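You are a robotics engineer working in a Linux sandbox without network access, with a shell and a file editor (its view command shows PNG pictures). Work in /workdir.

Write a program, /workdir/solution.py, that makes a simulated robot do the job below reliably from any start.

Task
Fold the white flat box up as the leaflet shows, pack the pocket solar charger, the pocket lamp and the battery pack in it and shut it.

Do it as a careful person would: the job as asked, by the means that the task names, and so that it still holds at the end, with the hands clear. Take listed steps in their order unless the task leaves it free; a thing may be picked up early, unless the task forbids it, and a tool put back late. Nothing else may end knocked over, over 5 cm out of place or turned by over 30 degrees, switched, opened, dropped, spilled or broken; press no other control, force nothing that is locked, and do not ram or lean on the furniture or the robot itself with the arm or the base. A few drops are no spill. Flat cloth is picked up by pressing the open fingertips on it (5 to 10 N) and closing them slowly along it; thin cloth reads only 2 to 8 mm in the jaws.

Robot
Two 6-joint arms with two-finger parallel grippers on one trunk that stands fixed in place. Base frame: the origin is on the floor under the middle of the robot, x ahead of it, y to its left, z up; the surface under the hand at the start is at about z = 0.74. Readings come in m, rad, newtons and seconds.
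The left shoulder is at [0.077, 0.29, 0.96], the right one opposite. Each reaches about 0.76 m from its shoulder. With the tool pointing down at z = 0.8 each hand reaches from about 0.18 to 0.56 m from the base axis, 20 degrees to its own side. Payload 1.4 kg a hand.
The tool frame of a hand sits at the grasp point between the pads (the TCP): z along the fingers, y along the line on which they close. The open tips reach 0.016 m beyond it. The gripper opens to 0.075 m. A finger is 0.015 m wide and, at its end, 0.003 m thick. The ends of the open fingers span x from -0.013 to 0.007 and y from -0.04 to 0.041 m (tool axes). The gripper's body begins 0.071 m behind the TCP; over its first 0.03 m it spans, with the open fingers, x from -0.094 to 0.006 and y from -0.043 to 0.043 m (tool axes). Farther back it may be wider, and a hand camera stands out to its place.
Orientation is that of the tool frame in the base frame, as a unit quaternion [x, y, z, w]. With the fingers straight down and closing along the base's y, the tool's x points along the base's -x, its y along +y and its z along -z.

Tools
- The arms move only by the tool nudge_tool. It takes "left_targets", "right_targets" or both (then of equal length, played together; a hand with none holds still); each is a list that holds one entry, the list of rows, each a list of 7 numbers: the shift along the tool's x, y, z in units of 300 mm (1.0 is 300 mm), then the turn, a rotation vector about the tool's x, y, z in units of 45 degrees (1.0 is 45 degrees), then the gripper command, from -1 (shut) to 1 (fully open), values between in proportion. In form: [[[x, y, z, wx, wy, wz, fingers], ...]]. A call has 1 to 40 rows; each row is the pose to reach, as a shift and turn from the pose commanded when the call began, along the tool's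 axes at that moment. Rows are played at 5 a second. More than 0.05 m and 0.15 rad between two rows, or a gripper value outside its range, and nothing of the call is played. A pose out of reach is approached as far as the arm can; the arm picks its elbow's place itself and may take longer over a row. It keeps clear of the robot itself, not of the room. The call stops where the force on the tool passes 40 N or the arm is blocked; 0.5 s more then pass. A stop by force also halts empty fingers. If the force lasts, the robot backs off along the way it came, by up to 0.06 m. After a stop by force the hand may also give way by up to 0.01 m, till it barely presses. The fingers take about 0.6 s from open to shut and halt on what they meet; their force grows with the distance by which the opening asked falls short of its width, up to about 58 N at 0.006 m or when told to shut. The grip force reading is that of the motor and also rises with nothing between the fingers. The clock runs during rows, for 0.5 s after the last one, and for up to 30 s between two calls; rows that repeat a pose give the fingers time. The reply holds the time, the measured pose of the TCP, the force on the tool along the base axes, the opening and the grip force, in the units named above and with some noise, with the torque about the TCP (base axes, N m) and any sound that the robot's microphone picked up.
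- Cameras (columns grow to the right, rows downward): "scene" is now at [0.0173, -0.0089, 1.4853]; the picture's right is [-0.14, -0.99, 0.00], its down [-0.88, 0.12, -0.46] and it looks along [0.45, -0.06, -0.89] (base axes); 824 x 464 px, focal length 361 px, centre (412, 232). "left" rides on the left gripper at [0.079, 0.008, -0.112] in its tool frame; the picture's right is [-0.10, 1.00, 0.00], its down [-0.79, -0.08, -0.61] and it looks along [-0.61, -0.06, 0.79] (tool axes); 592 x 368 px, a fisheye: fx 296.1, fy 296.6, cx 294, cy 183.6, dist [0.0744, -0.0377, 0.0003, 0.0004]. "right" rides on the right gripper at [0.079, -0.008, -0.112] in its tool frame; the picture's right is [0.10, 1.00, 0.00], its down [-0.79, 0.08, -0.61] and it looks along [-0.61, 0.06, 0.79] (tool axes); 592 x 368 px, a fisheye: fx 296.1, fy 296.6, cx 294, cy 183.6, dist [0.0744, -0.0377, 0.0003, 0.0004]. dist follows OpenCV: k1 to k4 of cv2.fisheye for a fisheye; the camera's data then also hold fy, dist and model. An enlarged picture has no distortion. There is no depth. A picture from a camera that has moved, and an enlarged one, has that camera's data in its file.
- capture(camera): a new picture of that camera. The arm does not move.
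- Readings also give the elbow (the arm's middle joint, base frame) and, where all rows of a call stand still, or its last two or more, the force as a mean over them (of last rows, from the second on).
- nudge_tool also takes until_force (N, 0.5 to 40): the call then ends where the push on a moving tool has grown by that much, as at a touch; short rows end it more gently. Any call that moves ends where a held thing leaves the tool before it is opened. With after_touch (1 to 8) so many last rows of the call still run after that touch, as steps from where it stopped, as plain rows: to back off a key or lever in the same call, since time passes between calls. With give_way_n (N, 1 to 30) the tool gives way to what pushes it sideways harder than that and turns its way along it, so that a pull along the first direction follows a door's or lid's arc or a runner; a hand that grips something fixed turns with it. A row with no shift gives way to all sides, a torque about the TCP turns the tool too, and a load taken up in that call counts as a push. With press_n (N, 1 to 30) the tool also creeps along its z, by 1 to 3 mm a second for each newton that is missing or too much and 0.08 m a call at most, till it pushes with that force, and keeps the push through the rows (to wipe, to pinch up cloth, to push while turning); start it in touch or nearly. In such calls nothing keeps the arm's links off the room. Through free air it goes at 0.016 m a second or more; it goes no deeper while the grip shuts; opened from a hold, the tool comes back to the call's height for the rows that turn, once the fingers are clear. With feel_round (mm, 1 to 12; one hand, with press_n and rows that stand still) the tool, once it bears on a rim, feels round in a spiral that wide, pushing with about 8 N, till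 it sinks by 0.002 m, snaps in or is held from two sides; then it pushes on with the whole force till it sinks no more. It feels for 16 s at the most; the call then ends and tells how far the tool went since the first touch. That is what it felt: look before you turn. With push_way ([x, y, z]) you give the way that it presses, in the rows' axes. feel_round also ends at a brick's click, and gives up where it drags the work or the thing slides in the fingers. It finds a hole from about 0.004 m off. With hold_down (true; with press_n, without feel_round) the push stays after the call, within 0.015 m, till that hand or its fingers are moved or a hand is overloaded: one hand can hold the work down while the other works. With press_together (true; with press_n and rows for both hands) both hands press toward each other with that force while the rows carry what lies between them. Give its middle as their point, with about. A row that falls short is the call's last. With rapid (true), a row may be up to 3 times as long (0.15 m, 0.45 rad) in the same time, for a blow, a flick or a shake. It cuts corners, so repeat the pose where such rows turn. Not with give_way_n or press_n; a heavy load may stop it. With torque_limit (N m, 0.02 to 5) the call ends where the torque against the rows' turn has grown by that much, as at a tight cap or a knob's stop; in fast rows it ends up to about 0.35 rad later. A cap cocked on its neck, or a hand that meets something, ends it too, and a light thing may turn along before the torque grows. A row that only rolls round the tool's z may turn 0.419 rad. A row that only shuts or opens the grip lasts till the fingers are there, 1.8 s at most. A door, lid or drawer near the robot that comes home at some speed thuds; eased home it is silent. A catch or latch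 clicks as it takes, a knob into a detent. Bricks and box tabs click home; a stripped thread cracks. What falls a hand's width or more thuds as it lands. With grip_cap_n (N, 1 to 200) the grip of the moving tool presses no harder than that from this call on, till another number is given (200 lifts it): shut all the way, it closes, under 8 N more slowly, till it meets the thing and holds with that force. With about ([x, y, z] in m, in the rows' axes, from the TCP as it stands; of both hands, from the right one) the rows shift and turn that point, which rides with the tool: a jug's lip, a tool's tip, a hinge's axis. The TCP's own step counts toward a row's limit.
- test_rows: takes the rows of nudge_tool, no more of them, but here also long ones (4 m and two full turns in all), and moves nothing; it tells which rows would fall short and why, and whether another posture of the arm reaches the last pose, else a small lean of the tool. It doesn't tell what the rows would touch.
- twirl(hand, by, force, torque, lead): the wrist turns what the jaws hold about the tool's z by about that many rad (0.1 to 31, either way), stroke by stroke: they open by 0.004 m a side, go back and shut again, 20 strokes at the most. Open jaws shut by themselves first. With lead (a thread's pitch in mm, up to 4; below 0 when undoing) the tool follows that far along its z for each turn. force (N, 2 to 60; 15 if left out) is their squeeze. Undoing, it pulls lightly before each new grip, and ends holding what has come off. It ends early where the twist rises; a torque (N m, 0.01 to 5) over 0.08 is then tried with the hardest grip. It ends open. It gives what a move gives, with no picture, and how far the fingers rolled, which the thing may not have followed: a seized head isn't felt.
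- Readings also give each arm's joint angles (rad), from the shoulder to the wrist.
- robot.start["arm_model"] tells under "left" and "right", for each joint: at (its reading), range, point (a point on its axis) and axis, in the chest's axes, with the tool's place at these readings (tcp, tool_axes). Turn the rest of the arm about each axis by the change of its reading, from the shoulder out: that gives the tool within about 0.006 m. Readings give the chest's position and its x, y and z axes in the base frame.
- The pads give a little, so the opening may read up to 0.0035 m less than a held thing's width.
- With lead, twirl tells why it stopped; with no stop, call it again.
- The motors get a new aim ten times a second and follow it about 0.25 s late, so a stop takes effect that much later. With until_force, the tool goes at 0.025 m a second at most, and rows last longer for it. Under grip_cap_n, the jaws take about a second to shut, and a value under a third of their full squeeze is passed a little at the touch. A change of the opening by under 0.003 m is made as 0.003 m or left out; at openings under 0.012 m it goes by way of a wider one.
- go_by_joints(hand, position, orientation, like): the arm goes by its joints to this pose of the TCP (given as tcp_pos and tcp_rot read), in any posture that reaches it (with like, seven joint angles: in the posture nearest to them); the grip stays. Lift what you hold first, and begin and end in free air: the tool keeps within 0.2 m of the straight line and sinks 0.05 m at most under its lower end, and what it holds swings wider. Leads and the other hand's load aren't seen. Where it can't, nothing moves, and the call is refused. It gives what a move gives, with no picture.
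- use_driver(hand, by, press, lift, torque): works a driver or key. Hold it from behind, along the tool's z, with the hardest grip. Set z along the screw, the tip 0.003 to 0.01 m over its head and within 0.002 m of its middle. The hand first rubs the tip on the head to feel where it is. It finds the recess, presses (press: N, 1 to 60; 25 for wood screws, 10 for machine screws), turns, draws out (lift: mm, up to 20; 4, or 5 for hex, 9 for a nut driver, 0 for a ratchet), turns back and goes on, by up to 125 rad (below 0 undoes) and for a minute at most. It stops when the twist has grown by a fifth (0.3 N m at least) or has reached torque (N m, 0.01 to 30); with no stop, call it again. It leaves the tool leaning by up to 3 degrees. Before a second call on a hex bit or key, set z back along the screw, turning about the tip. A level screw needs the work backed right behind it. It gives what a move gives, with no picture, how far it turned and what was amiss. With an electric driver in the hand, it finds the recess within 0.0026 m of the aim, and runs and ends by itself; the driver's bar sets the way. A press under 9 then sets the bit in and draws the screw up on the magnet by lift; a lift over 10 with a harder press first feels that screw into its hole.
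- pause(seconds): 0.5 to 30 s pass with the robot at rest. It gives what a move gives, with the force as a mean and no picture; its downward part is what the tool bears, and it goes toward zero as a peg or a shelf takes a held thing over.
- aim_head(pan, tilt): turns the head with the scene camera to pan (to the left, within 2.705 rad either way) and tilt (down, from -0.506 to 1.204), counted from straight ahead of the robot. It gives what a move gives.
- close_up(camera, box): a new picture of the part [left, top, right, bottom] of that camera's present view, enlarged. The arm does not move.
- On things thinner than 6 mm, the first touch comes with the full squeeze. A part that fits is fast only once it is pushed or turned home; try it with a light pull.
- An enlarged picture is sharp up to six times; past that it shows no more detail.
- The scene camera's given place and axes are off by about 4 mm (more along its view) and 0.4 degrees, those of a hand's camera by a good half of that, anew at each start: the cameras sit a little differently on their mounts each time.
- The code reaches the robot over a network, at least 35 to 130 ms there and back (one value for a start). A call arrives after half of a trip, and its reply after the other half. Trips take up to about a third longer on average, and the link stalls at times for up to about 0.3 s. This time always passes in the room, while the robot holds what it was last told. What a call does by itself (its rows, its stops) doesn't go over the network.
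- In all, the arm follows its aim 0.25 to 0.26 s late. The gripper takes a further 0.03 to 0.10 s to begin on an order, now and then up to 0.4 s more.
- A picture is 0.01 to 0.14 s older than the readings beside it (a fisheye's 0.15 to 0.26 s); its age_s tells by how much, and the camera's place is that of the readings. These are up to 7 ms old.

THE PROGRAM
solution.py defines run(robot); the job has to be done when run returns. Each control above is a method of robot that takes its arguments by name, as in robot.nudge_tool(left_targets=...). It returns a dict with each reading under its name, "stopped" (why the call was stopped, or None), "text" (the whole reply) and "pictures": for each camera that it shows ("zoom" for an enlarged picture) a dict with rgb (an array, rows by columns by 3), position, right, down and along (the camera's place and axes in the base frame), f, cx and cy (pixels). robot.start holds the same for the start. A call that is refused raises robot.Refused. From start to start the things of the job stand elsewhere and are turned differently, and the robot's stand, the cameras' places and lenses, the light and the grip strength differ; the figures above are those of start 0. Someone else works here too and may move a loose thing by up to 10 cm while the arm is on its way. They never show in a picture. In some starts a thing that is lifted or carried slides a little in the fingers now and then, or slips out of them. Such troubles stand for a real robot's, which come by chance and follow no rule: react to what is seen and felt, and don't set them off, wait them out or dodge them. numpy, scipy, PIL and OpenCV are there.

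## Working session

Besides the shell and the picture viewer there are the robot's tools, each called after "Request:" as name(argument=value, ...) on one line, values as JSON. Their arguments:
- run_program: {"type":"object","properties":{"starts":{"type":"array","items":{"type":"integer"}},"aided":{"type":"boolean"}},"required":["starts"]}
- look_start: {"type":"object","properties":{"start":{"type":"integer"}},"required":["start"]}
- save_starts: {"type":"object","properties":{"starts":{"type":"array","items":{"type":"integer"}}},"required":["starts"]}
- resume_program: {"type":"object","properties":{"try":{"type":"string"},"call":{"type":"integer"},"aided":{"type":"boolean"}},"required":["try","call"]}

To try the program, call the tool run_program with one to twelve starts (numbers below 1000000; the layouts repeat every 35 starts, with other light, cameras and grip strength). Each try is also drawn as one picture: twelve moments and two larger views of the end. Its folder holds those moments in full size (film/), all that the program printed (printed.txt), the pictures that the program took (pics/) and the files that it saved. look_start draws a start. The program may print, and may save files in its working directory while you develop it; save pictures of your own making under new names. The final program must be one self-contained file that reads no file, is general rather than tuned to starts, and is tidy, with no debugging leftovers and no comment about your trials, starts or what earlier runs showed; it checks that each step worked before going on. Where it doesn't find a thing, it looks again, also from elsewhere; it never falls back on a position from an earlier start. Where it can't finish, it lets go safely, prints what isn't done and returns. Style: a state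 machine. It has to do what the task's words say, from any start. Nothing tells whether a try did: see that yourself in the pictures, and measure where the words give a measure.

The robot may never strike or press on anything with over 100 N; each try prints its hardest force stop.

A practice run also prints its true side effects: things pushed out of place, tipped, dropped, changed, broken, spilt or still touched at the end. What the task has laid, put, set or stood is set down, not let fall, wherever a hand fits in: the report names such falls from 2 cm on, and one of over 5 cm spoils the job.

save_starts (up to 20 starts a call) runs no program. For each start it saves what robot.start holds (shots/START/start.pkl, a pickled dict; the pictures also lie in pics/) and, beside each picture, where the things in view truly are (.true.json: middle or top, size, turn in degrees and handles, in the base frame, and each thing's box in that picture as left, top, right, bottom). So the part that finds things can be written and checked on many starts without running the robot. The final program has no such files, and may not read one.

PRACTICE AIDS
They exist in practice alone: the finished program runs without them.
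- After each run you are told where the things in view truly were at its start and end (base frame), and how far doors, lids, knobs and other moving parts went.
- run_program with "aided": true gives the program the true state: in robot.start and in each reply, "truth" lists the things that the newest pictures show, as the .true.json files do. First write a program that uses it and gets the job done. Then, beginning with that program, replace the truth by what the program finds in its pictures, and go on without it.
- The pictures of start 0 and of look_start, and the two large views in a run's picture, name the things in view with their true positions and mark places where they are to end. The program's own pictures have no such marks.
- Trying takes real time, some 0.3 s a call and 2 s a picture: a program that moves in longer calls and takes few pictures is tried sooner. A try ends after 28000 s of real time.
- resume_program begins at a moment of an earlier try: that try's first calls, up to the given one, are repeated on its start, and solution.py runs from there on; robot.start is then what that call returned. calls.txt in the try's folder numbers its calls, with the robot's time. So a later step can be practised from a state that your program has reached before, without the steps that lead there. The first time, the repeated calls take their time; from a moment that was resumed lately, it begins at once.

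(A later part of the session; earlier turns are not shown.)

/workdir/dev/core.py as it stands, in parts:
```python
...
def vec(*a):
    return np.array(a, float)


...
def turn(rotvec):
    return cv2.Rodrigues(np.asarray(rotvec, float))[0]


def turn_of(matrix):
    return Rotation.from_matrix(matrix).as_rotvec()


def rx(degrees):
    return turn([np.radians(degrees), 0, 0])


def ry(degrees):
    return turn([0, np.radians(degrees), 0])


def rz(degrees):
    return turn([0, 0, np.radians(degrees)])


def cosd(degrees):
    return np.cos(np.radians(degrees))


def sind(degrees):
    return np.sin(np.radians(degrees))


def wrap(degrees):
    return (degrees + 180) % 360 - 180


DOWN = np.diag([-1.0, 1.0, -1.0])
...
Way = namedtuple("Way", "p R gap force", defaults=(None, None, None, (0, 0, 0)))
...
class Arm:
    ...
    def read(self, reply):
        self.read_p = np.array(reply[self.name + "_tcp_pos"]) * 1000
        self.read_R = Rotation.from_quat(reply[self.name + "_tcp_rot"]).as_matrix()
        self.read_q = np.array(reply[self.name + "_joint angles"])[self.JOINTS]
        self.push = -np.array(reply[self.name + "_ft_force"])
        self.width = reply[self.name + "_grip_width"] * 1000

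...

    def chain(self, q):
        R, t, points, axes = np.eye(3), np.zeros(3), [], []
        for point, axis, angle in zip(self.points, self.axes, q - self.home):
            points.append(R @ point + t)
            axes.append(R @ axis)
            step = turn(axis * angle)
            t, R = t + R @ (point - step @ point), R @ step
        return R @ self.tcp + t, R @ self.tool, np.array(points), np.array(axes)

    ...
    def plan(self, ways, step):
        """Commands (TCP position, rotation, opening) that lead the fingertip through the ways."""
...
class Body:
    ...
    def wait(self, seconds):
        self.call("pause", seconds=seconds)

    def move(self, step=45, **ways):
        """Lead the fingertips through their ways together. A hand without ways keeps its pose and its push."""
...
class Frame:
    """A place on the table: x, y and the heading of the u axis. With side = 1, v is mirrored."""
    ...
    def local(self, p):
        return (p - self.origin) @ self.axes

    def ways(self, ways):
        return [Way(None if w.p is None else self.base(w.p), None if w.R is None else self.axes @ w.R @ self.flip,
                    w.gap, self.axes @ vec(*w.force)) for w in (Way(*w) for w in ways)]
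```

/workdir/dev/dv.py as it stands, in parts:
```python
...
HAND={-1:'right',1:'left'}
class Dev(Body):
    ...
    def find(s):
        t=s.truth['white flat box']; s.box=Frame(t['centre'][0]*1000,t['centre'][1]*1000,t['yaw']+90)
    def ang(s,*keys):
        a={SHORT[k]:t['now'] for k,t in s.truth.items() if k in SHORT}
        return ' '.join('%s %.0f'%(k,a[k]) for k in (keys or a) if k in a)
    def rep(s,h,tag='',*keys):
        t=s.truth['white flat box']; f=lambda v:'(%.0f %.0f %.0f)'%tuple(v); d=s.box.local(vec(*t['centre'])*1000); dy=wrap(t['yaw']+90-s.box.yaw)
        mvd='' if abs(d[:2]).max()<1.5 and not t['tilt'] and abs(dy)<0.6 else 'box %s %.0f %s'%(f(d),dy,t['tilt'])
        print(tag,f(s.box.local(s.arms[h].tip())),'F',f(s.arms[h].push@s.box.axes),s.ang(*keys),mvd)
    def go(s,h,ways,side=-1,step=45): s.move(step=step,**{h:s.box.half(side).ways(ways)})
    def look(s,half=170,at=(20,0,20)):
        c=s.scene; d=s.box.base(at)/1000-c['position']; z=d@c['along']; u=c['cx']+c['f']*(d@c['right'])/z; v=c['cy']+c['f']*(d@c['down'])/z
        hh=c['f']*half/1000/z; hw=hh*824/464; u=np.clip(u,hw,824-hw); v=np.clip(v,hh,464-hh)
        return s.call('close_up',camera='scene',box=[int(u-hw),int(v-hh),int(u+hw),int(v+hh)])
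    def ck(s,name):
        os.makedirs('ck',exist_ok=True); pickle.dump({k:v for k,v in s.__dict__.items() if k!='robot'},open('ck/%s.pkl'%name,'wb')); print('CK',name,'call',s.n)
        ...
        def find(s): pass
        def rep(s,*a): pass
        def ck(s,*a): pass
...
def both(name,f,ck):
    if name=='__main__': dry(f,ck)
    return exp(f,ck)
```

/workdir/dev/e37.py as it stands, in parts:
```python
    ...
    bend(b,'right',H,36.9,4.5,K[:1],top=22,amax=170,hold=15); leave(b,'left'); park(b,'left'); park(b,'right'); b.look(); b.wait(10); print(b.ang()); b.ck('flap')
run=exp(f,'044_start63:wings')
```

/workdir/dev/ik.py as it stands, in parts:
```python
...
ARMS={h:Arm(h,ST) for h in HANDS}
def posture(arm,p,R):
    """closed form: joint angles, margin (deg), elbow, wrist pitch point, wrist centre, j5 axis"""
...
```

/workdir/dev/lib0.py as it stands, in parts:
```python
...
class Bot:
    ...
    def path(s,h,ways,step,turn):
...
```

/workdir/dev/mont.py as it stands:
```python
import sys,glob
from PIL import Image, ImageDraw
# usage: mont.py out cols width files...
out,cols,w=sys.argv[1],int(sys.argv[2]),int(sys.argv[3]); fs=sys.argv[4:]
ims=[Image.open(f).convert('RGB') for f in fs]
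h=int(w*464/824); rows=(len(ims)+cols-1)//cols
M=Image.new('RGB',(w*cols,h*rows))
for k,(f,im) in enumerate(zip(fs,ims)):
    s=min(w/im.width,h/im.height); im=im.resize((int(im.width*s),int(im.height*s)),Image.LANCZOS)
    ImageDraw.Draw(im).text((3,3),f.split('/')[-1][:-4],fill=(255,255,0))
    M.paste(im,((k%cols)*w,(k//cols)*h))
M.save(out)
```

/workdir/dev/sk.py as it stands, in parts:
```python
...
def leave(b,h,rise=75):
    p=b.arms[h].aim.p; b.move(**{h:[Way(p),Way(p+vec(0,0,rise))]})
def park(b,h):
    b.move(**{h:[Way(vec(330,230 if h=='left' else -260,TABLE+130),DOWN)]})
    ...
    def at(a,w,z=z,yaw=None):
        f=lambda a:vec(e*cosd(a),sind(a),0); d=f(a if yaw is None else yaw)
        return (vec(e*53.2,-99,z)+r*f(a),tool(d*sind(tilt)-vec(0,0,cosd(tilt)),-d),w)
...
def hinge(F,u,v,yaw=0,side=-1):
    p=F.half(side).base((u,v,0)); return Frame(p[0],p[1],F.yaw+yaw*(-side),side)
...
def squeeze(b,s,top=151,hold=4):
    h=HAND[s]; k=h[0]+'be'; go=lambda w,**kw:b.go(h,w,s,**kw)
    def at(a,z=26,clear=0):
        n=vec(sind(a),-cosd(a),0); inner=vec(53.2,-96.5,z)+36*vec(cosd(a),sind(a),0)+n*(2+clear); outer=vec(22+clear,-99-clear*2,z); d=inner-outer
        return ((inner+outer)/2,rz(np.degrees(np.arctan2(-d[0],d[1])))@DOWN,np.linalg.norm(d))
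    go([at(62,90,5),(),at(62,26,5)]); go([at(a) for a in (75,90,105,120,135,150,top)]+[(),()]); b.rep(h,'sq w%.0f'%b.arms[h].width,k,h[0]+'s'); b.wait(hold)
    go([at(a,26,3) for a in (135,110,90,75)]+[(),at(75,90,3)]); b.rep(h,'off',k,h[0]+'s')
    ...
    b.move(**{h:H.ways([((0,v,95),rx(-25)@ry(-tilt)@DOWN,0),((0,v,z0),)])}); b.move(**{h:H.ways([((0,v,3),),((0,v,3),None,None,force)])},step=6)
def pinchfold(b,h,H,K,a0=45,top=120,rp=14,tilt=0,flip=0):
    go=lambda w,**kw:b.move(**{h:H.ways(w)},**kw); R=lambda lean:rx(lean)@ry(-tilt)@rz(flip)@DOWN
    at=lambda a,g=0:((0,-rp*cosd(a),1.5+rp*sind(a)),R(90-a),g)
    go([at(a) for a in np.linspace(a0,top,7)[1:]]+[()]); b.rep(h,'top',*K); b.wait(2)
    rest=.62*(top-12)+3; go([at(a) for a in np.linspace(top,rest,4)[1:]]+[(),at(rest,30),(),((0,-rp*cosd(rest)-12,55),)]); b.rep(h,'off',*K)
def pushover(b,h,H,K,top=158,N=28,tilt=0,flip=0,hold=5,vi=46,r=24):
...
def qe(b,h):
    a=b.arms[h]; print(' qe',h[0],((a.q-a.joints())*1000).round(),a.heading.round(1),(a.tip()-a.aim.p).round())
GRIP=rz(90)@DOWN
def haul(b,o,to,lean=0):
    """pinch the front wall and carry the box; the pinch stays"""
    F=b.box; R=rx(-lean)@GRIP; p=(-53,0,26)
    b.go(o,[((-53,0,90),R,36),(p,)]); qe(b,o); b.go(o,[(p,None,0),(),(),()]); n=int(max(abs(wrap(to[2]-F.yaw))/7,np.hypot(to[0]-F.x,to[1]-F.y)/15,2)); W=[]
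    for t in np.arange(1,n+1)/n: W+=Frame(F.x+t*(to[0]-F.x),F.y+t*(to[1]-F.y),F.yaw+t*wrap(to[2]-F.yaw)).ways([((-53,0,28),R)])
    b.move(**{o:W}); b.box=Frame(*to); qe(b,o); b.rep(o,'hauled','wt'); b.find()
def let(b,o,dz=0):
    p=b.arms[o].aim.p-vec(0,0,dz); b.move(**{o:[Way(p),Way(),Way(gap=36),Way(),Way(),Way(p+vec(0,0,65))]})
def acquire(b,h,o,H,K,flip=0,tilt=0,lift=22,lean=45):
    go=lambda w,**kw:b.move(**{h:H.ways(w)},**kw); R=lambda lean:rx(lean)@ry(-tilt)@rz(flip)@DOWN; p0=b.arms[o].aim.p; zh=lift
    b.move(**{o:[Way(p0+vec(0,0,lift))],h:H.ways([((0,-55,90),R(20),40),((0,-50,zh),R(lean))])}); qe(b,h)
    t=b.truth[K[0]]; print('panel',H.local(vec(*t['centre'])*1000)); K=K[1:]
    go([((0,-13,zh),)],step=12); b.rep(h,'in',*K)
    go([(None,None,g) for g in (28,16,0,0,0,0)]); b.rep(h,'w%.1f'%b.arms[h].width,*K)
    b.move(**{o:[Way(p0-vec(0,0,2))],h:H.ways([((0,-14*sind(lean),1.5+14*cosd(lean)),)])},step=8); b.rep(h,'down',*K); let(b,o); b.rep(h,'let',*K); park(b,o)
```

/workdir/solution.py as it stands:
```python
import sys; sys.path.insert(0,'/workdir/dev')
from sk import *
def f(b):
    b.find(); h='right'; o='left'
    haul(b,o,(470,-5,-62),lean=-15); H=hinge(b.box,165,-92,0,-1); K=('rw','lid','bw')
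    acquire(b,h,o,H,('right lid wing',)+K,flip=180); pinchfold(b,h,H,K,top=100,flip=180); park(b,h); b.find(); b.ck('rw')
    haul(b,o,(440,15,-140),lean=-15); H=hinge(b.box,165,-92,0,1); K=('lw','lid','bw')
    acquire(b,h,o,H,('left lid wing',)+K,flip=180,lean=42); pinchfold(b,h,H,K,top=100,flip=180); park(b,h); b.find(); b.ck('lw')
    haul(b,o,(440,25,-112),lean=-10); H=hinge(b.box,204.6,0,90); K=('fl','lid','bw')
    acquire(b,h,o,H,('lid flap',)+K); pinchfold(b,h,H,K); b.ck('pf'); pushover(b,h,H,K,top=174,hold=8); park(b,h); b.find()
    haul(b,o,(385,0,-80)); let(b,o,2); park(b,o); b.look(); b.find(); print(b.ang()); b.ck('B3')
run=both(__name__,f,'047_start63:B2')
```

Request:
resume_program(try="047_start63", call=238, aided=true)

```text
start 63: the program ran to its end; ended at 641 s after 51 calls; force stops 0; side effects: none; picture: runs/057_start63/film.png
truly, at the start (base frame, m): white flat box middle [0.378, -0.088, 0.741], turned -90.0 degrees; pocket solar charger middle [0.356, 0.105, 0.748], turned 56.0 degrees; white flat box inside top [0.38, -0.088, 0.743], turned -90.0 degrees; pocket lamp middle [0.453, 0.107, 0.749], turned -126.0 degrees; battery pack middle [0.548, 0.113, 0.749], turned -26.0 degrees; white flat box front wall middle [0.299, -0.088, 0.741], turned to -0.0 degrees (shut 90.0, open 0.0); white flat box wall top middle [0.273, -0.088, 0.741], turned to -0.0 degrees (shut 90.0, open 0.0); white flat box inner wall middle [0.248, -0.088, 0.741], turned to -0.0 degrees (shut 90.0, open 0.0); white flat box right front ear middle [0.297, -0.207, 0.741], turned to -0.0 degrees (shut 90.0, open 0.0); white flat box right side middle [0.378, -0.207, 0.741], turned to 0.0 degrees (shut 90.0, open 0.0); white flat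 box left front ear middle [0.297, 0.031, 0.741], turned to -0.0 degrees (shut 90.0, open 0.0); white flat box back wall middle [0.458, -0.088, 0.741], turned to -0.0 degrees (shut 90.0, open 0.0); white flat box left side middle [0.378, 0.031, 0.741], turned to 0.0 degrees (shut 90.0, open 0.0); white flat box right back ear middle [0.457, -0.207, 0.741], turned to 0.0 degrees (shut 90.0, open 0.0); white flat box left back ear middle [0.457, 0.031, 0.741], turned to 0.0 degrees (shut 90.0, open 0.0); white flat box lid middle [0.532, -0.088, 0.741], turned to -0.0 degrees (shut 90.0, open 0.0)
truly, at the end (base frame, m): white flat box middle [0.382, 0.005, 0.741], turned -171.0 degrees; pocket solar charger middle [0.299, 0.162, 0.748], turned 90.0 degrees; white flat box inside top [0.383, 0.003, 0.743], turned -171.0 degrees; pocket lamp middle [0.399, 0.168, 0.749], turned -90.0 degrees; battery pack middle [0.551, 0.124, 0.749], turned -25.0 degrees; white flat box right lid wing middle [0.306, -0.165, 0.754], turned to 48.9 degrees (shut 90.0, open 0.0); white flat box lid flap middle [0.414, -0.194, 0.76], turned to 101.2 degrees (shut 90.0, open 0.0); white flat box lid middle [0.407, -0.146, 0.742], turned to 0.0 degrees (shut 90.0, open 0.0); white flat box wall top middle [0.374, 0.058, 0.787], turned to 83.4 degrees (shut 90.0, open 0.0); white flat box front wall middle [0.373, 0.061, 0.764], turned to 89.4 degrees (shut 90.0, open 0.0); white flat box inner wall middle [0.374, 0.054, 0.765], turned to 95.7 degrees (shut 90.0, open 0.0); white flat box left front ear middle [0.44, 0.068, 0.763], turned to 89.6 degrees (shut 90.0, open 0.0); white flat box right back ear middle [0.321, -0.06, 0.763], turned to 88.4 degrees (shut 90.0, open 0.0); white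 flat box back wall middle [0.395, -0.073, 0.742], turned to 0.1 degrees (shut 90.0, open 0.0); white flat box left lid wing middle [0.507, -0.133, 0.755], turned to 53.8 degrees (shut 90.0, open 0.0); white flat box right side middle [0.288, -0.01, 0.764], turned to 91.4 degrees (shut 90.0, open 0.0)
truly, parts that move: white flat box front wall turns from 90 (shut) to 0 (open) degrees: -0 at the start, -0 to 90.5 on the way, 89.4 at the end; white flat box wall top turns from 90 (shut) to 0 (open) degrees: -0 at the start, -0 to 91.2 on the way, 83.4 at the end; white flat box inner wall turns from 90 (shut) to 0 (open) degrees: -0 at the start, -0 to 96.6 on the way, 95.7 at the end; white flat box right front ear turns from 90 (shut) to 0 (open) degrees: -0 at the start, -0 to 89.9 on the way, 89.6 at the end; white flat box right side turns from 90 (shut) to 0 (open) degrees: 0 at the start, 0 to 91.7 on the way, 91.4 at the end; white flat box left front ear turns from 90 (shut) to 0 (open) degrees: -0 at the start, -0 to 89.9 on the way, 89.6 at the end; white flat box back wall turns from 90 (shut) to 0 (open) degrees: -0 at the start, -1.3 to 2.7 on the way, 0.1 at the end; white flat box left side turns from 90 (shut) to 0 (open) degrees: 0 at the start, 0 to 91.7 on the way, 91.4 at the end
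0. -7.  1.  2. -6.  8.] [-1.  1.  1. -1. -1.  1.] [-0. -1. -1.]
panel [-13.3 -15.6  10. ]
in (166 -108 18) F (0 1 0) rw 1 lid 0 bw -0 box (-4 2 16) 0 3
w1.8 (167 -103 23) F (1 -0 -1) rw 40 lid 4 bw -0 box (-6 8 16) 2 3
down (168 -95 20) F (-0 2 -4) rw 41 lid 2 bw -0 box (-5 15 13) 2 4
let (168 -95 20) F (0 3 -4) rw 38 lid 4 bw -0 box (-4 16 14) 2 8
top (169 -69 32) F (-0 1 -6) rw 90 lid 4 bw 3 box (-3 19 15) 2 8
off (167 -112 55) F (-0 -0 1) rw 49 lid 1 bw 1 box (-3 19 12) 2 5
CK rw call 251
 qe l [-19. -16.   5. -26. -25. -13.] [ 1.  1.  1. -1.  1.  1.] [-8.  1. -6.]
 qe l [-11. -18.   3. -21. -28.  -1.] [ 1.  1. -1.  1. -1. -1.] [-7.  4. -8.]
hauled (-50 -7 20) F (-0 2 -0) wt 88 box (3 1 13) 0 2
 qe r [  3.   4.  -7.   9. -10.  -7.] [-1.  1. -1.  1. -1. -1.] [ 0. -2. -1.]
panel [ -8.2 -14.   31. ]
in (166 105 21) F (2 -2 1) lw 1 lid 0 bw -0 box (1 -2 31) 0 1
w7.6 (167 104 22) F (0 -1 -1) lw 34 lid -0 bw -0 box (-1 -2 31) 0 2
down (167 98 19) F (1 -1 -2) lw 45 lid 0 bw -0 box (-1 -2 13) -1 2
let (167 98 19) F (0 -0 -1) lw 46 lid -2 bw -0 box (-2 1 7) -2 2
top (167 85 17) F (2 1 -1) lw 99 lid -2 bw -1 box (1 -6 6) 0 1
off (165 114 54) F (-0 0 0) lw 54 lid -0 bw -0 box (-1 2 2) -2 0
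CK lw call 264
 qe l [-12. -19.  15. -35. -22.  -6.] [ 1.   1.   1.  -1.  -0.9 -0.3] [-7.  3. -5.]
 qe l [-13. -18.   4. -27. -21.   2.] [-1. -1.  1. -1.  1.  1.] [-8.  3. -7.]
hauled (-53 -9 21) F (-2 -3 0) wt 87 box (4 -5 3) -1 1
 qe r [ 1.  8. -3. -2. -9.  6.] [-1.  1.  1. -1. -1. -1.] [ 0. -1.  0.]
panel [  2.8 -16.9  18. ]
in (218 -0 21) F (-1 1 -0) fl 1 lid 0 bw 1 box (-1 2 23) 0 2
w1.8 (215 1 25) F (0 -0 -1) fl 47 lid 3 bw 1 box (-4 3 23) 1 3
down (213 1 15) F (-1 0 -3) fl 44 lid 1 bw 1 box (-6 2 5) 1 2
let (213 1 15) F (-1 0 -2) fl 44 lid 0 bw 1 box (-6 2 2) 1 0
top (190 0 19) F (-0 1 -2) fl 118 lid 0 bw -0 box (-7 3 2) 1 0
off (223 -0 54) F (0 0 1) fl 65 lid -0 bw -0 box (-5 2 2) 1 0
CK pf call 276
down (194 2 4) F (-3 0 -26) fl 65 lid 0 bw -0 box (-5 2 1) 1 0
105 w46 (177 1 8) F (-4 2 -27) fl 101 lid 0 bw -0 box (-5 2 2) 1 0
top w22 (172 3 -1) F (0 -0 -26) fl 170 lid 0 bw -0 box (-5 2 2) 1 0
off (191 0 83) F (-2 2 0) fl 101 lid 0 bw -0 box (-5 2 2) 1 0
 qe l [-14. -16.  23. -36. -25. -13.] [ 1.   1.   1.  -1.  -1.  -0.3] [-5.  1. -1.]
 qe l [-12. -16.  11. -39.  -6.   3.] [ 1. -1.  1. -1. -1.  1.] [-9.  3. -3.]
hauled (-57 -9 25) F (-1 -2 -0) wt 84 box (-5 -1 3) -1 1
fw 89 wt 83 iw 96 rfe 90 rs 91 lfe 90 bw 0 ls 91 rbe 88 lbe 97 lid 0 rw 49 lw 54 fl 101
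CK B3 call 289
```

```bash
cd /workdir; d=$(ls -d runs/* | tail -1); head -c 2200 $d/printed.txt
```

```text
 qe l [-12. -18.  16. -32. -16.  -3.] [ 1.  1.  1. -1.  1.  1.] [-5.  2. -4.]
 qe l [-13. -12.   6. -27.  -1.   2.] [-1.  1. -1.  1.  1.  1.] [-9. -0. -4.]
hauled (-57 -8 24) F (3 2 0) wt 90 box (-3 -5 3) -1 1
 qe r [ 0. -7.  1.  2. -6.  8.] [-1.  1.  1. -1. -1.  1.] [-0. -1. -1.]
panel [-13.3 -15.6  10. ]
in (166 -108 18) F (0 1 0) rw 1 lid 0 bw -0 box (-4 2 16) 0 3
w1.8 (167 -103 23) F (1 -0 -1) rw 40 lid 4 bw -0 box (-6 8 16) 2 3
down (168 -95 20) F (-0 2 -4) rw 41 lid 2 bw -0 box (-5 15 13) 2 4
let (168 -95 20) F (0 3 -4) rw 38 lid 4 bw -0 box (-4 16 14) 2 8
top (169 -69 32) F (-0 1 -6) rw 90 lid 4 bw 3 box (-3 19 15) 2 8
off (167 -112 55) F (-0 -0 1) rw 49 lid 1 bw 1 box (-3 19 12) 2 5
CK rw call 251
 qe l [-19. -16.   5. -26. -25. -13.] [ 1.  1.  1. -1.  1.  1.] [-8.  1. -6.]
 qe l [-11. -18.   3. -21. -28.  -1.] [ 1.  1. -1.  1. -1. -1.] [-7.  4. -8.]
hauled (-50 -7 20) F (-0 2 -0) wt 88 box (3 1 13) 0 2
 qe r [  3.   4.  -7.   9. -10.  -7.] [-1.  1. -1.  1. -1. -1.] [ 0. -2. -1.]
panel [ -8.2 -14.   31. ]
in (166 105 21) F (2 -2 1) lw 1 lid 0 bw -0 box (1 -2 31) 0 1
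w7.6 (167 104 22) F (0 -1 -1) lw 34 lid -0 bw -0 box (-1 -2 31) 0 2
down (167 98 19) F (1 -1 -2) lw 45 lid 0 bw -0 box (-1 -2 13) -1 2
let (167 98 19) F (0 -0 -1) lw 46 lid -2 bw -0 box (-2 1 7) -2 2
top (167 85 17) F (2 1 -1) lw 99 lid -2 bw -1 box (1 -6 6) 0 1
off (165 114 54) F (-0 0 0) lw 54 lid -0 bw -0 box (-1 2 2) -2 0
CK lw call 264
 qe l [-12. -19.  15. -35. -22.  -6.] [ 1.   1.   1.  -1.  -0.9 -0.3] [-7.  3. -5.]
 qe l [-13. -18.   4. -27. -21.   2.] [-1. -1.  1. -1.  1.  1.] [-8.  3. -7.]
hauled (-53 -9 21) F (-2 -3 0) wt 87 box (4 -5 3) -1 1
 qe r [ 1.  8. -3. -2. -9.  6.] [-1.  1.  1. -1. -1. -1.] [ 0. -1.  0.]
panel [  2.8 -16.9  18. ]
in (218 -0 21) F (-1 1 -0) fl 1 lid 0 bw 1 box (-1 2 23) 0 2
w1.8 (215 1 25) F (0 -0 -1) fl 47 lid 3 bw 1 box (-4 3 23) 1 3
down (213 1 15) F (-1 0 -3) fl 44 lid 1 bw 1 box (-6 2 5) 1 2
let (213 1 15) F (-1 0 -2) fl 44 lid 0 bw 1 box (-6 2 2) 1 0
top (190 0 19) F (-0 1 -2) fl 118 lid 0 bw -0 box (-7 3 2) 1 0
off (223 -0 54) F (0 0 1) fl 65 lid -0 bw -0 box (-5 2 2) 1 0
CK pf call 276
down (194 2 4) F (-3 0 -26) fl 65 lid 0 bw -0 box (-5 2 1) 1 0
1
```

```bash
cd /workdir; python3 - <<'E'
s=open('dev/core.py').read()
s=s.replace('''    def chain(self, q):''','''    def anchor(self, share=0.8):
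        """Commands are relative and drift: in free air, take up what the readings differ from the plan."""
        p, R = self.chain(self.q)[:2]
        self.told = (self.told[0] + share * (self.read_p - p), turn(share * turn_of(self.read_R @ R.T)) @ self.told[1])

    def chain(self, q):''')
open('dev/core.py','w').write(s)
E
cat >> dev/sk.py <<'E'
def settle(b,h):
    for i in range(2): b.arms[h].anchor(); b.move(**{h:[Way()]})
def holdtop(b,F=15):
    R=ry(-35)@rz(90)@DOWN
    b.go('left',[((-70,0,110),R,0),((-54,0,62),)]); settle(b,'left'); qe(b,'left')
    p=vec(-51,0,49); b.go('left',[(p,),(p,None,None,(0,0,-F))],step=4); b.rep('left','held','wt')
def setlid(b,K):
    h='right'; go=lambda w,**kw:b.go(h,w,**kw); c=vec(56.5,0,1.5); a0=90-b.truth['right lid wing']['now']
    w=lambda a,g:(c+ry(-a)@(vec(165,-92-16*sind(a0),1.5+16*cosd(a0))-c),ry(20-a)@rx(a0*.6)@rz(180)@DOWN,g,ry(-a)@vec(0,0,1.5*(a>0)))
    go([(w(0,30)[0]+vec(20,-10,60),w(0,30)[1],40),w(0,40),w(0,0),w(0,0),w(0,0),w(0,0)]); b.rep(h,'w%.0f'%b.arms[h].width,*K)
    go([w(a,0) for a in (10,20,30,42,42,42,30,20,20)]+[w(20,40)]*3+[(w(20,40)[0]+vec(0,-10,50),)],step=20); b.rep(h,'set',*K)
def shut(b,K,first=True):
    h='right'; go=lambda w,**kw:b.go(h,w,**kw); c=vec(56.5,0,1.5); S=lambda lean:ry(lean)@rz(90)@DOWN
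    def back(a,r=122): n=vec(-sind(a),0,cosd(a)); return (c+r*vec(cosd(a),0,sind(a))-n*5,S(40),0,n*1.5)
    def top(a,f=2.5,r=76): n=vec(-cosd(a),0,-sind(a)); return (vec(56.5-r*sind(a),0,46.5+r*cosd(a))-n*4,S(40-a/5),0,n*f+vec(-1,0,0))
    if first:
        go([((235,0,110),S(25),0),((225,0,15),S(40)),((185,0,12),)]); b.rep(h,'under',*K)
        go([back(a) for a in (20,35,50,65,80,90)],step=20); b.rep(h,'up',*K); b.ck('up')
    for a,F in ((15,2.5),(30,3),(45,3.5),(58,4),(70,5),(80,6),(90,7)): go([top(a,F)],step=15); b.rep(h,a,*K)
    b.look(110,(0,0,40))
    go([top(90,15)]); b.rep(h,'F15',*K)
    b.wait(5); go([top(90,0),((-10,0,120),)],step=15); b.rep(h,'off',*K); leave(b,'left'); park(b,'left'); park(b,h); b.wait(10); b.look(110,(0,0,40)); print(b.ang()); b.ck('shut')
E
cat > dev/e42.py <<'E'
import sys; sys.path.insert(0,'/workdir/dev')
from sk import *
def f(b):
    b.find(); K=('bw','lid','fl','rw','lw','wt'); holdtop(b,22); setlid(b,K); shut(b,K)
run=both(__name__,f,'057_start63:B3')
E
python3 dev/e42.py; cp dev/e42.py solution.py
```

```text
 qe l [0. 0. 0. 0. 0. 0.] [ 1.  1.  1. -1.  1.  1.] [-0.  0. -0.]
fw 89 wt 83 iw 96 rfe 90 rs 91 lfe 90 bw 0 ls 91 rbe 88 lbe 97 lid 0 rw 49 lw 54 fl 101
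dry end 309 seconds 37.6
```

Request:
resume_program(try="057_start63", call=289, aided=true)

```text
start 63: the program ran to its end; ended at 695 s after 24 calls; force stops 0; side effects: none; picture: runs/058_start63/film.png
truly, at the start (base frame, m): white flat box middle [0.378, -0.088, 0.741], turned -90.0 degrees; pocket solar charger middle [0.356, 0.105, 0.748], turned 56.0 degrees; white flat box inside top [0.38, -0.088, 0.743], turned -90.0 degrees; pocket lamp middle [0.453, 0.107, 0.749], turned -126.0 degrees; battery pack middle [0.548, 0.113, 0.749], turned -26.0 degrees; white flat box front wall middle [0.299, -0.088, 0.741], turned to -0.0 degrees (shut 90.0, open 0.0); white flat box wall top middle [0.273, -0.088, 0.741], turned to -0.0 degrees (shut 90.0, open 0.0); white flat box inner wall middle [0.248, -0.088, 0.741], turned to -0.0 degrees (shut 90.0, open 0.0); white flat box right front ear middle [0.297, -0.207, 0.741], turned to -0.0 degrees (shut 90.0, open 0.0); white flat box right side middle [0.378, -0.207, 0.741], turned to 0.0 degrees (shut 90.0, open 0.0); white flat box left front ear middle [0.297, 0.031, 0.741], turned to -0.0 degrees (shut 90.0, open 0.0); white flat box back wall middle [0.458, -0.088, 0.741], turned to -0.0 degrees (shut 90.0, open 0.0); white flat box left side middle [0.378, 0.031, 0.741], turned to 0.0 degrees (shut 90.0, open 0.0); white flat box right back ear middle [0.457, -0.207, 0.741], turned to 0.0 degrees (shut 90.0, open 0.0); white flat box left back ear middle [0.457, 0.031, 0.741], turned to 0.0 degrees (shut 90.0, open 0.0); white flat box lid middle [0.532, -0.088, 0.741], turned to -0.0 degrees (shut 90.0, open 0.0)
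truly, at the end (base frame, m): white flat box middle [0.382, -0.004, 0.741], turned -178.0 degrees; pocket solar charger middle [0.299, 0.162, 0.748], turned 90.0 degrees; white flat box inside top [0.382, -0.006, 0.743], turned -178.0 degrees; pocket lamp middle [0.399, 0.168, 0.749], turned -90.0 degrees; battery pack middle [0.551, 0.124, 0.749], turned -25.0 degrees; white flat box right lid wing middle [0.276, -0.096, 0.826], turned to -5.2 degrees (shut 90.0, open 0.0); white flat box lid middle [0.384, -0.092, 0.824], turned to 49.5 degrees (shut 90.0, open 0.0); white flat box lid flap middle [0.384, -0.073, 0.871], turned to 101.0 degrees (shut 90.0, open 0.0); white flat box wall top middle [0.38, 0.05, 0.787], turned to 84.9 degrees (shut 90.0, open 0.0); white flat box right front ear middle [0.312, 0.048, 0.765], turned to 89.6 degrees (shut 90.0, open 0.0); white flat box front wall middle [0.38, 0.053, 0.764], turned to 89.4 degrees (shut 90.0, open 0.0); white flat box inner wall middle [0.38, 0.046, 0.765], turned to 94.2 degrees (shut 90.0, open 0.0); white flat box back wall middle [0.384, -0.077, 0.757], turned to 42.4 degrees (shut 90.0, open 0.0); white flat box right back ear middle [0.312, -0.06, 0.764], turned to 88.8 degrees (shut 90.0, open 0.0); white flat box left lid wing middle [0.492, -0.091, 0.826], turned to -5.6 degrees (shut 90.0, open 0.0); white flat box right side middle [0.285, -0.007, 0.764], turned to 89.0 degrees (shut 90.0, open 0.0)
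truly, parts that move: white flat box front wall turns from 90 (shut) to 0 (open) degrees: -0 at the start, -0 to 90.5 on the way, 89.4 at the end; white flat box wall top turns from 90 (shut) to 0 (open) degrees: -0 at the start, -0 to 91.1 on the way, 84.9 at the end; white flat box inner wall turns from 90 (shut) to 0 (open) degrees: -0 at the start, -0 to 96.6 on the way, 94.2 at the end; white flat box right front ear turns from 90 (shut) to 0 (open) degrees: -0 at the start, -0 to 89.6 on the way, 89.6 at the end; white flat box right side turns from 90 (shut) to 0 (open) degrees: 0 at the start, 0 to 91.6 on the way, 89 at the end; white flat box left front ear turns from 90 (shut) to 0 (open) degrees: -0 at the start, -0 to -0 on the way, -0 at the end; white flat box back wall turns from 90 (shut) to 0 (open) degrees: -0 at the start, -6.3 to 91.4 on the way, 42.4 at the end; white flat box left side turns from 90 (shut) to 0 (open) degrees: 0 at the start, 0 to 91.7 on the way, 89 at the end
 qe l [-5. -1.  1. -6. -7. -1.] [ 1.  1.  1. -1.  1.  1.] [-1. -0. -1.]
held (-57 -6 41) F (-2 -1 -21) wt 83 box (0 0 2) 0 1
w3 (166 -98 14) F (-2 1 -4) bw -1 lid 0 fl 101 rw 65 lw 54 wt 83 
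set (155 -113 99) F (0 -0 2) bw 0 lid 5 fl 101 rw 49 lw 54 wt 84 box (-0 -2 7) -2 6
under (192 -0 9) F (-4 -2 1) bw 1 lid 6 fl 101 rw 49 lw 54 wt 84 box (-1 -3 5) -2 4
up (61 0 121) F (-1 -2 0) bw 69 lid 15 fl 101 rw 49 lw 54 wt 85 box (-2 -3 10) -2 9
CK up call 297
15 (33 -1 123) F (-1 -0 0) bw 84 lid 14 fl 101 rw 49 lw 54 wt 85 box (-2 -3 11) -2 10
30 (15 -2 115) F (-2 2 -2) bw 91 lid 20 fl 101 rw 49 lw 54 wt 85 box (-2 -3 11) -2 10
45 (-0 -2 102) F (-2 3 -1) bw 91 lid 40 fl 101 rw 49 lw 54 wt 85 box (-2 -3 11) -2 9
58 (-8 -2 91) F (-3 -0 -4) bw 91 lid 52 fl 101 rw 46 lw 46 wt 85 box (-1 -3 11) -2 10
70 (-14 -1 78) F (-2 0 -5) bw 91 lid 66 fl 101 rw 23 lw 23 wt 85 box (-1 -3 10) -2 9
80 (-13 -2 60) F (-4 2 -7) bw 91 lid 80 fl 101 rw 23 lw -1 wt 85 box (-1 -3 8) -2 7
90 (-7 -2 45) F (-4 2 -8) bw 91 lid 89 fl 101 rw 23 lw -27 wt 85 box (-1 -3 1) -2 0
F15 (-6 -2 44) F (-1 -0 -11) bw 91 lid 89 fl 101 rw 23 lw -19 wt 85 box (-1 -3 1) -2 0
off (-7 -1 115) F (0 -1 0) bw 72 lid 65 fl 101 rw -5 lw -6 wt 85 box (-1 -3 2) -2 0
fw 89 wt 85 iw 94 rfe 90 rs 89 lfe 90 bw 42 ls 89 rbe 89 lbe 97 lid 50 rw -5 lw -6 fl 101
CK shut call 313
```

```bash
cd /workdir; python3 - <<'E'
s=open('dev/sk.py').read()
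a=s.index('def haul('); z=s.index('def let(')
s=s[:a]+'''def haul(b,o,to,R=GRIP,at=(-53,-62)):
    """pinch a wall and carry the box; the pinch stays"""
    F=b.box; p=(*at,26)
    b.go(o,[((*at,90),R,36),((*at,60),)]); settle(b,o); b.go(o,[(p,),(p,None,0),(),(),()]); n=int(max(abs(wrap(to[2]-F.yaw))/7,np.hypot(to[0]-F.x,to[1]-F.y)/15,2)); W=[]
    for t in np.arange(1,n+1)/n: W+=Frame(F.x+t*(to[0]-F.x),F.y+t*(to[1]-F.y),F.yaw+t*wrap(to[2]-F.yaw)).ways([((*at,28),R)])
    b.move(**{o:W}); b.box=Frame(*to); b.rep(o,'hauled','wt'); b.find()
'''+s[z:]
s=s.replace("""R(lean))])}); qe(b,h)
    t=b.truth[K[0]]; print('panel',H.local(vec(*t['centre'])*1000)); K=K[1:]""","""R(lean))])}); K=K[1:]""")
s=s.replace("; b.rep(h,'down',*K); let(b,o); b.rep(h,'let',*K); park(b,o)","; let(b,o); park(b,o)")
s+='''def tiltlid(b,K):
    h='right'; c=vec(56.5,0,1.5); S=lambda lean:ry(lean)@rz(90)@DOWN; e=vec(-58,0,0); p=vec(-53,-62,26)
    b.go('left',[(p+vec(0,0,64),GRIP,36),(p+vec(0,0,34),)]); settle(b,'left'); b.go('left',[(p,),(p,None,0),(),(),(),(e+ry(-7)@(p-e),ry(-7)@GRIP)])
    b.go(h,[((235,0,110),S(25),0),((225,0,12),S(40)),((185,0,8),)]); b.rep(h,'under',*K); b.go('left',[(p,GRIP,0,(0,0,-8))])
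    def back(a,r=125): n=vec(-sind(a),0,cosd(a)); return (c+r*vec(cosd(a),0,sind(a))-n*5,S(40),0,n*1.5)
    b.go(h,[back(a) for a in (15,30,45,60,60,60)],step=20); b.rep(h,'raised',*K); b.go(h,[back(a) for a in (40,20)]); b.go('left',[(p,)]); let(b,'left'); holdtop(b)
    b.go(h,[back(a) for a in (35,50,65,80,90)],step=20); b.rep(h,'up',*K); b.ck('up')
'''
open('dev/sk.py','w').write(s)
E
cat > dev/e43.py <<'E'
import sys; sys.path.insert(0,'/workdir/dev')
from sk import *
def f(b):
    b.find(); h='right'; o='left'
    haul(b,o,(470,-25,-62)); H=hinge(b.box,165,-92,0,-1); K=('rw','lid','bw')
    acquire(b,h,o,H,(0,)+K,flip=180); pinchfold(b,h,H,K,top=115,flip=180); pushover(b,h,H,K,top=128,flip=180); park(b,h); b.find()
    haul(b,o,(425,0,-140)); H=hinge(b.box,165,-92,0,1); K=('lw','lid','bw')
    acquire(b,h,o,H,(0,)+K,flip=180,lean=42); pinchfold(b,h,H,K,top=136,flip=180); park(b,h); b.find(); b.ck('lw')
    haul(b,o,(435,15,-112)); H=hinge(b.box,204.6,0,90); K=('fl','lid','bw')
    acquire(b,h,o,H,(0,)+K); pinchfold(b,h,H,K); b.ck('pf'); pushover(b,h,H,K,top=174,hold=8); park(b,h); b.find()
    haul(b,o,(395,0,-80)); let(b,o,2); b.find(); print(b.ang()); b.ck('B3')
    K=('bw','lid','fl','rw','lw','wt'); tiltlid(b,K); shut(b,K,False)
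run=both(__name__,f,'047_start63:B2')
E
python3 dev/e43.py 2>&1 | grep -v "qe\|panel"; cp dev/e43.py solution.py
```

```text
  ! call 250 right margin 0 x 249 [ 466.7 -210.   753.7] [-19.6  71.3  45.8  87.9  87.4  97.4]
TROUBLE after call 253 the right hand cannot reach [ 486. -203.  754.]
dry end 253 seconds 30.2
```

```bash
cd /workdir; python3 - <<'E'
s=open('dev/e43.py').read()
s=s.replace("haul(b,o,(470,-25,-62)); H","haul(b,o,(300,-50,0),rz(180)@GRIP if 0 else GRIP,(-53,62)); H")
s=s.replace("acquire(b,h,o,H,(0,)+K,flip=180); pinchfold(b,h,H,K,top=115,flip=180); pushover(b,h,H,K,top=128,flip=180); park","acquire(b,h,o,H,(0,)+K,lean=42); pinchfold(b,h,H,K,top=128); park")
open('dev/e43.py','w').write(s)
E
python3 dev/e43.py 2>&1 | grep -v "qe\|panel"; cp dev/e43.py solution.py
```

```text
TROUBLE after call 242 the left hand cannot reach [277.  31. 768.]
dry end 242 seconds 5.0
```

```bash
cd /workdir; cat > dev/e43.py <<'E'
import sys; sys.path.insert(0,'/workdir/dev')
from sk import *
def f(b):
    b.find()
    for s,top,to in ((-1,128,(305,-40,0)),(1,137,(305,-60,0))):
        h=HAND[s]; o=HAND[-s]; haul(b,o,to,rz(180)@GRIP if s<0 else GRIP,(-53,-62*s)); H=hinge(b.box,165,-92,0,s); K=(h[0]+'w','lid','bw')
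        acquire(b,h,o,H,(0,)+K,lean=42); pinchfold(b,h,H,K,top=top); park(b,h); b.find()
    squeeze(b,-1); park(b,'right'); b.find(); b.ck('lw')
    haul(b,'left',(370,10,-80),ry(-8)@DOWN,(5,97)); H=hinge(b.box,204.6,0,90); K=('fl','lid','bw'); h='right'; o='left'
    acquire(b,h,o,H,(0,)+K,flip=180); pinchfold(b,h,H,K,flip=180); b.ck('pf'); pushover(b,h,H,K,top=174,hold=8,flip=180); park(b,h); b.find(); print(b.ang()); b.ck('B3')
    K=('bw','lid','fl','rw','lw','wt'); tiltlid(b,K); shut(b,K,False)
run=both(__name__,f,'044_start63:wings')
E
python3 dev/e43.py 2>&1 | grep -v "qe\|panel"; cp dev/e43.py solution.py
```

```text
TROUBLE after call 204 the right hand cannot reach [ 470. -125.  753.]
dry end 204 seconds 18.8
```

```bash
cd /workdir; cat >> dev/sk.py <<'E'
def swing(b,h,H,H2,a,rp=14,flip=0):
    W=[]
    for t in np.linspace(0,1,6)[1:]: W+=Frame(H.x+t*(H2.x-H.x),H.y+t*(H2.y-H.y),H.yaw+t*wrap(H2.yaw-H.yaw),H.side).ways([((0,-rp*cosd(a),2.5+rp*sind(a)),rx(90-a)@rz(flip)@DOWN,0)])
    b.move(**{h:W})
E
python3 - <<'E'
s=open('/workdir/dev/e43.py').read()
s=s.replace("pinchfold(b,h,H,K,top=top)","H2=Frame(440,-135,24) if s<0 else Frame(440,-25,-42,1); swing(b,h,H,H2,60); pinchfold(b,h,H2,K,a0=60,top=top,home=H)")
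open('/workdir/dev/e43.py','w').write(s)
s=open('/workdir/dev/sk.py').read()
s=s.replace("rp=14,tilt=0,flip=0):\n    go","rp=14,tilt=0,flip=0,home=None):\n    go")
s=s.replace("go([at(a) for a in np.linspace(top,rest,4)[1:]]+[(),at(rest,30)","go([at(a) for a in np.linspace(top,rest,4)[1:]])\n    if home: swing(b,h,H,home,rest); H=home\n    go([(),at(rest,30)")
open('/workdir/dev/sk.py','w').write(s)
E
python3 dev/e43.py 2>&1 | grep -v "qe\|panel"; cp dev/e43.py solution.py
```

```text
TROUBLE after call 221 the left hand cannot reach [445. -20. 755.]
dry end 221 seconds 49.8
```

```bash
cd /workdir; cat > /tmp/t.py <<'E'
import sys; sys.path.insert(0,'/workdir/dev')
from ik import *
for x,y,yaw in ((440,-25,-42),(440,-25,-50),(420,-10,-45),(420,-10,-52),(430,10,-45)):
  for tilt in (0,10,20):
    H=Frame(x,y,yaw,1); W=H.ways([((0,-14*cosd(a),1.5+14*sind(a)),rx(90-a)@ry(-tilt)@DOWN) for a in (60,100,137)])
    print(x,y,yaw,tilt,[round(float(posture(ARMS['left'],w.p,w.R)[1])) for w in W])
E
python3 /tmp/t.py
```

```text
440 -25 -42 0 [-57, -57, -57]
440 -25 -42 10 [9, 22, -3]
440 -25 -42 20 [37, 44, 33]
440 -25 -50 0 [-57, -57, -57]
440 -25 -50 10 [-57, 26, 23]
440 -25 -50 20 [27, 47, 41]
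420 -10 -45 0 [-57, 9, -57]
420 -10 -45 10 [22, 36, 25]
420 -10 -45 20 [45, 55, 40]
420 -10 -52 0 [-57, 14, 9]
420 -10 -52 10 [10, 39, 38]
420 -10 -52 20 [37, 57, 42]
430 10 -45 0 [-57, 15, -4]
430 10 -45 10 [21, 39, 33]
430 10 -45 20 [44, 57, 40]
```

```bash
cd /workdir; sed -i -e 's/def swing(b,h,H,H2,a,rp=14,flip=0)/def swing(b,h,H,H2,a,rp=14,flip=0,tilt=16)/' -e 's/2.5+rp\*sind(a)),rx(90-a)@rz(flip)/2.5+rp*sind(a)),rx(90-a)@ry(-tilt)@rz(flip)/' dev/sk.py; sed -i -e 's/K,lean=42)/K,lean=42,tilt=16)/' -e 's/home=H)/home=H,tilt=16)/' -e 's/440,-25,-42/435,-20,-46/' dev/e43.py; python3 dev/e43.py 2>&1 | grep -v "qe\|panel"; cp dev/e43.py solution.py
```

```text
TROUBLE after call 236 the right hand cannot reach [ 396. -249.  839.]
dry end 236 seconds 82.2
```

```bash
cd /workdir; sed -i -e 's/,flip=180//g' dev/e43.py; python3 dev/e43.py 2>&1 | grep -v "qe\|panel"; cp dev/e43.py solution.py
```

```text
fw 89 wt 91 iw 88 rfe 90 rs 89 lfe 90 bw -0 ls 92 rbe 74 lbe 98 lid 0 rw 0 lw 0 fl 0
fw 89 wt 91 iw 88 rfe 90 rs 89 lfe 90 bw -0 ls 92 rbe 74 lbe 98 lid 0 rw 0 lw 0 fl 0
dry end 278 seconds 151.2
```

Request:
resume_program(try="044_start63", call=193, aided=true)

```text
start 63: the program ran to its end; ended at 624 s after 94 calls; force stops 0; side effects: pk charger on the floor; pk lamp on the floor; picture: runs/059_start63/film.png
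truly, at the start (base frame, m): white flat box middle [0.378, -0.088, 0.741], turned -90.0 degrees; pocket solar charger middle [0.356, 0.105, 0.748], turned 56.0 degrees; white flat box inside top [0.38, -0.088, 0.743], turned -90.0 degrees; pocket lamp middle [0.453, 0.107, 0.749], turned -126.0 degrees; battery pack middle [0.548, 0.113, 0.749], turned -26.0 degrees; white flat box front wall middle [0.299, -0.088, 0.741], turned to -0.0 degrees (shut 90.0, open 0.0); white flat box wall top middle [0.273, -0.088, 0.741], turned to -0.0 degrees (shut 90.0, open 0.0); white flat box inner wall middle [0.248, -0.088, 0.741], turned to -0.0 degrees (shut 90.0, open 0.0); white flat box right front ear middle [0.297, -0.207, 0.741], turned to -0.0 degrees (shut 90.0, open 0.0); white flat box right side middle [0.378, -0.207, 0.741], turned to 0.0 degrees (shut 90.0, open 0.0); white flat box left front ear middle [0.297, 0.031, 0.741], turned to -0.0 degrees (shut 90.0, open 0.0); white flat box back wall middle [0.458, -0.088, 0.741], turned to -0.0 degrees (shut 90.0, open 0.0); white flat box left side middle [0.378, 0.031, 0.741], turned to 0.0 degrees (shut 90.0, open 0.0); white flat box right back ear middle [0.457, -0.207, 0.741], turned to 0.0 degrees (shut 90.0, open 0.0); white flat box left back ear middle [0.457, 0.031, 0.741], turned to 0.0 degrees (shut 90.0, open 0.0); white flat box lid middle [0.532, -0.088, 0.741], turned to -0.0 degrees (shut 90.0, open 0.0)
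truly, at the end (base frame, m): white flat box middle [0.336, 0.176, 0.741], turned -169.0 degrees; pocket solar charger middle [0.24, 0.293, 0.008], turned 58.0 degrees; white flat box inside top [0.336, 0.174, 0.743], turned -169.0 degrees; pocket lamp middle [0.438, 0.326, 0.009], turned -22.0 degrees; battery pack middle [0.549, 0.119, 0.749], turned -22.0 degrees; white flat box wall top middle [0.326, 0.229, 0.787], turned to 89.3 degrees (shut 90.0, open 0.0); white flat box inner wall middle [0.327, 0.225, 0.764], turned to 89.7 degrees (shut 90.0, open 0.0); white flat box front wall middle [0.325, 0.232, 0.764], turned to 89.3 degrees (shut 90.0, open 0.0); white flat box left front ear middle [0.393, 0.241, 0.764], turned to 89.6 degrees (shut 90.0, open 0.0); white flat box left side middle [0.431, 0.194, 0.764], turned to 89.7 degrees (shut 90.0, open 0.0); white flat box right side middle [0.241, 0.158, 0.764], turned to 89.1 degrees (shut 90.0, open 0.0); white flat box left back ear middle [0.415, 0.14, 0.764], turned to 96.9 degrees (shut 90.0, open 0.0); white flat box right back ear middle [0.276, 0.104, 0.764], turned to 74.4 degrees (shut 90.0, open 0.0); white flat box back wall middle [0.35, 0.098, 0.742], turned to 0.1 degrees (shut 90.0, open 0.0); white flat box lid flap middle [0.363, 0.027, 0.829], turned to 102.0 degrees (shut 90.0, open 0.0); white flat box lid middle [0.36, 0.044, 0.781], turned to 50.3 degrees (shut 90.0, open 0.0)
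truly, parts that move: white flat box front wall turns from 90 (shut) to 0 (open) degrees: -0 at the start, -0 to 90.5 on the way, 89.3 at the end; white flat box wall top turns from 90 (shut) to 0 (open) degrees: -0 at the start, -0 to 91.3 on the way, 89.3 at the end; white flat box inner wall turns from 90 (shut) to 0 (open) degrees: -0 at the start, -0 to 91.2 on the way, 89.7 at the end; white flat box right front ear turns from 90 (shut) to 0 (open) degrees: -0 at the start, -0 to 90 on the way, 89.6 at the end; white flat box right side turns from 90 (shut) to 0 (open) degrees: 0 at the start, 0 to 89.7 on the way, 89.1 at the end; white flat box left front ear turns from 90 (shut) to 0 (open) degrees: -0 at the start, -0 to 89.9 on the way, 89.6 at the end; white flat box back wall turns from 90 (shut) to 0 (open) degrees: -0 at the start, -2.7 to 13.8 on the way, 0.1 at the end; white flat box left side turns from 90 (shut) to 0 (open) degrees: 0 at the start, 0 to 91.7 on the way, 89.7 at the end
 0
off (165 -108 55) F (-0 0 0) rw 42 lid -0 bw -0 box (-29 -15 2) 12 0
hauled (-54 -63 33) F (1 -0 -3) wt 91 box (-3 0 2) 1 0
in (166 105 23) F (1 -1 0) lw 0 lid 0 bw -0 box (2 -4 16) -1 1
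w1.6 (168 102 26) F (1 -0 -2) lw 42 lid 2 bw -0 box (-0 -8 15) -2 2
top (130 18 26) F (1 -1 -3) lw 133 lid -0 bw -0 box (-34 81 2) -44 0
off (165 106 58) F (1 -1 0) lw 65 lid 0 bw -0 box (4 -20 2) -1 0
sq w23 (26 -86 28) F (-1 1 -0) rbe 101 rs 90 box (-21 7 1) -7 0
off (46 -85 91) F (-1 1 1) rbe 75 rs 90 box (-23 9 2) -8 0
CK lw call 234
hauled (5 99 31) F (2 2 0) wt 90 box (0 0 4) 0 1
in (219 0 23) F (-1 -1 1) fl 1 lid 0 bw 0 box (-3 -1 19) 0 2
w2.0 (216 1 25) F (-1 1 -1) fl 45 lid 4 bw -3 box (-4 -1 15) 0 2
top (188 -0 21) F (2 0 -3) fl 117 lid 0 bw -0 box (-8 -2 2) -1 0
off (220 1 58) F (-1 0 1) fl 65 lid -0 bw -0 box (-7 -3 2) 0 0
CK pf call 249
down (191 -0 3) F (-3 0 -25) fl 65 lid 0 bw -0 box (-7 -3 1) 0 0
105 w46 (175 -0 7) F (-4 1 -26) fl 102 lid 0 bw -0 box (-7 -3 2) 0 0
top w22 (170 1 -1) F (0 -1 -22) fl 171 lid 0 bw -0 box (-7 -3 2) 0 0
off (189 -0 84) F (0 1 1) fl 102 lid 0 bw -0 box (-7 -3 2) 0 0
fw 89 wt 89 iw 90 rfe 90 rs 90 lfe 90 bw -0 ls 90 rbe 75 lbe 97 lid 0 rw 42 lw 65 fl 102
CK B3 call 256
under (190 5 10) F (-3 -2 1) bw 0 lid 0 fl 102 rw 42 lw 65 wt 89 box (-5 2 7) 0 6
raised (123 2 108) F (-2 0 1) bw 14 lid 60 fl 102 rw 42 lw 65 wt 90 box (-5 2 2) 0 1
 qe l [ 0. -2. -3.  2. -0. -0.] [ 1.  1.  1. -1.  1.  1.] [-1.  0. -1.]
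held (-55 -4 43) F (-0 -2 -14) wt 89 box (-6 2 2) 0 0
up (59 -0 131) F (-1 1 0) bw 6 lid 41 fl 102 rw 42 lw 65 wt 89 box (-65 0 22) 6 21
CK up call 271
15 (35 -0 128) F (-2 2 -0) bw 10 lid 53 fl 102 rw 42 lw 65 wt 89 box (-65 0 22) 6 21
30 (19 1 118) F (-3 2 -1) bw 13 lid 64 fl 102 rw 42 lw 65 wt 89 box (-65 0 22) 6 21
45 (4 1 104) F (-4 0 -1) bw 13 lid 86 fl 102 rw 42 lw 65 wt 89 box (-65 0 22) 6 21
58 (-6 -0 87) F (-3 0 -2) bw 11 lid 107 fl 102 rw 42 lw 65 wt 89 box (-69 -1 18) 6 17
70 (-13 -3 67) F (-1 -1 1) bw 4 lid 77 fl 102 rw 42 lw 65 wt 89 box (-118 0 8) 1 6
 TEXT heard: thud, thud, thud
80 (-13 -6 49) F (-1 1 -0) bw 2 lid 63 fl 102 rw 42 lw 65 wt 89 box (-156 -3 1) 1 0
90 (-9 -5 32) F (-1 3 -1) bw 1 lid 61 fl 102 rw 42 lw 65 wt 89 box (-159 -2 1) 1 0
F15 (8 -15 6) F (-0 -0 -0) bw 1 lid 54 fl 102 rw 42 lw 65 wt 89 box (-161 -2 1) 0 0
off (-8 -0 120) F (0 2 1) bw 0 lid 50 fl 102 rw 42 lw 65 wt 89 box (-163 -2 1) 1 0
fw 89 wt 89 iw 90 rfe 90 rs 89 lfe 90 bw 0 ls 90 rbe 74 lbe 97 lid 50 rw 42 lw 65 fl 102
CK shut call 287
```

```bash
cd /workdir; head -6 runs/059_start63/printed.txt;  python3 dev/mont.py pics/a.png 3 540 $(ls runs/059_start63/film/* | head -6)
```

```text
hauled (-48 57 32) F (-1 1 -1) wt 91 box (6 2 2) 0 1
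in (165 -106 19) F (-2 0 0) rw 0 lid 0 bw -0 box (-3 5 20) 1 1
w7.6 (165 -106 19) F (0 0 -0) rw 21 lid 0 bw -0 box (-5 8 19) 1 1
top (125 -83 27) F (2 -2 -6) rw 90 lid 0 bw -0 box (-66 -62 2) 24 0
off (165 -108 55) F (-0 0 0) rw 42 lid -0 bw -0 box (-29 -15 2) 12 0
hauled (-54 -63 33) F (1 -0 -3) wt 91 box (-3 0 2) 1 0
```

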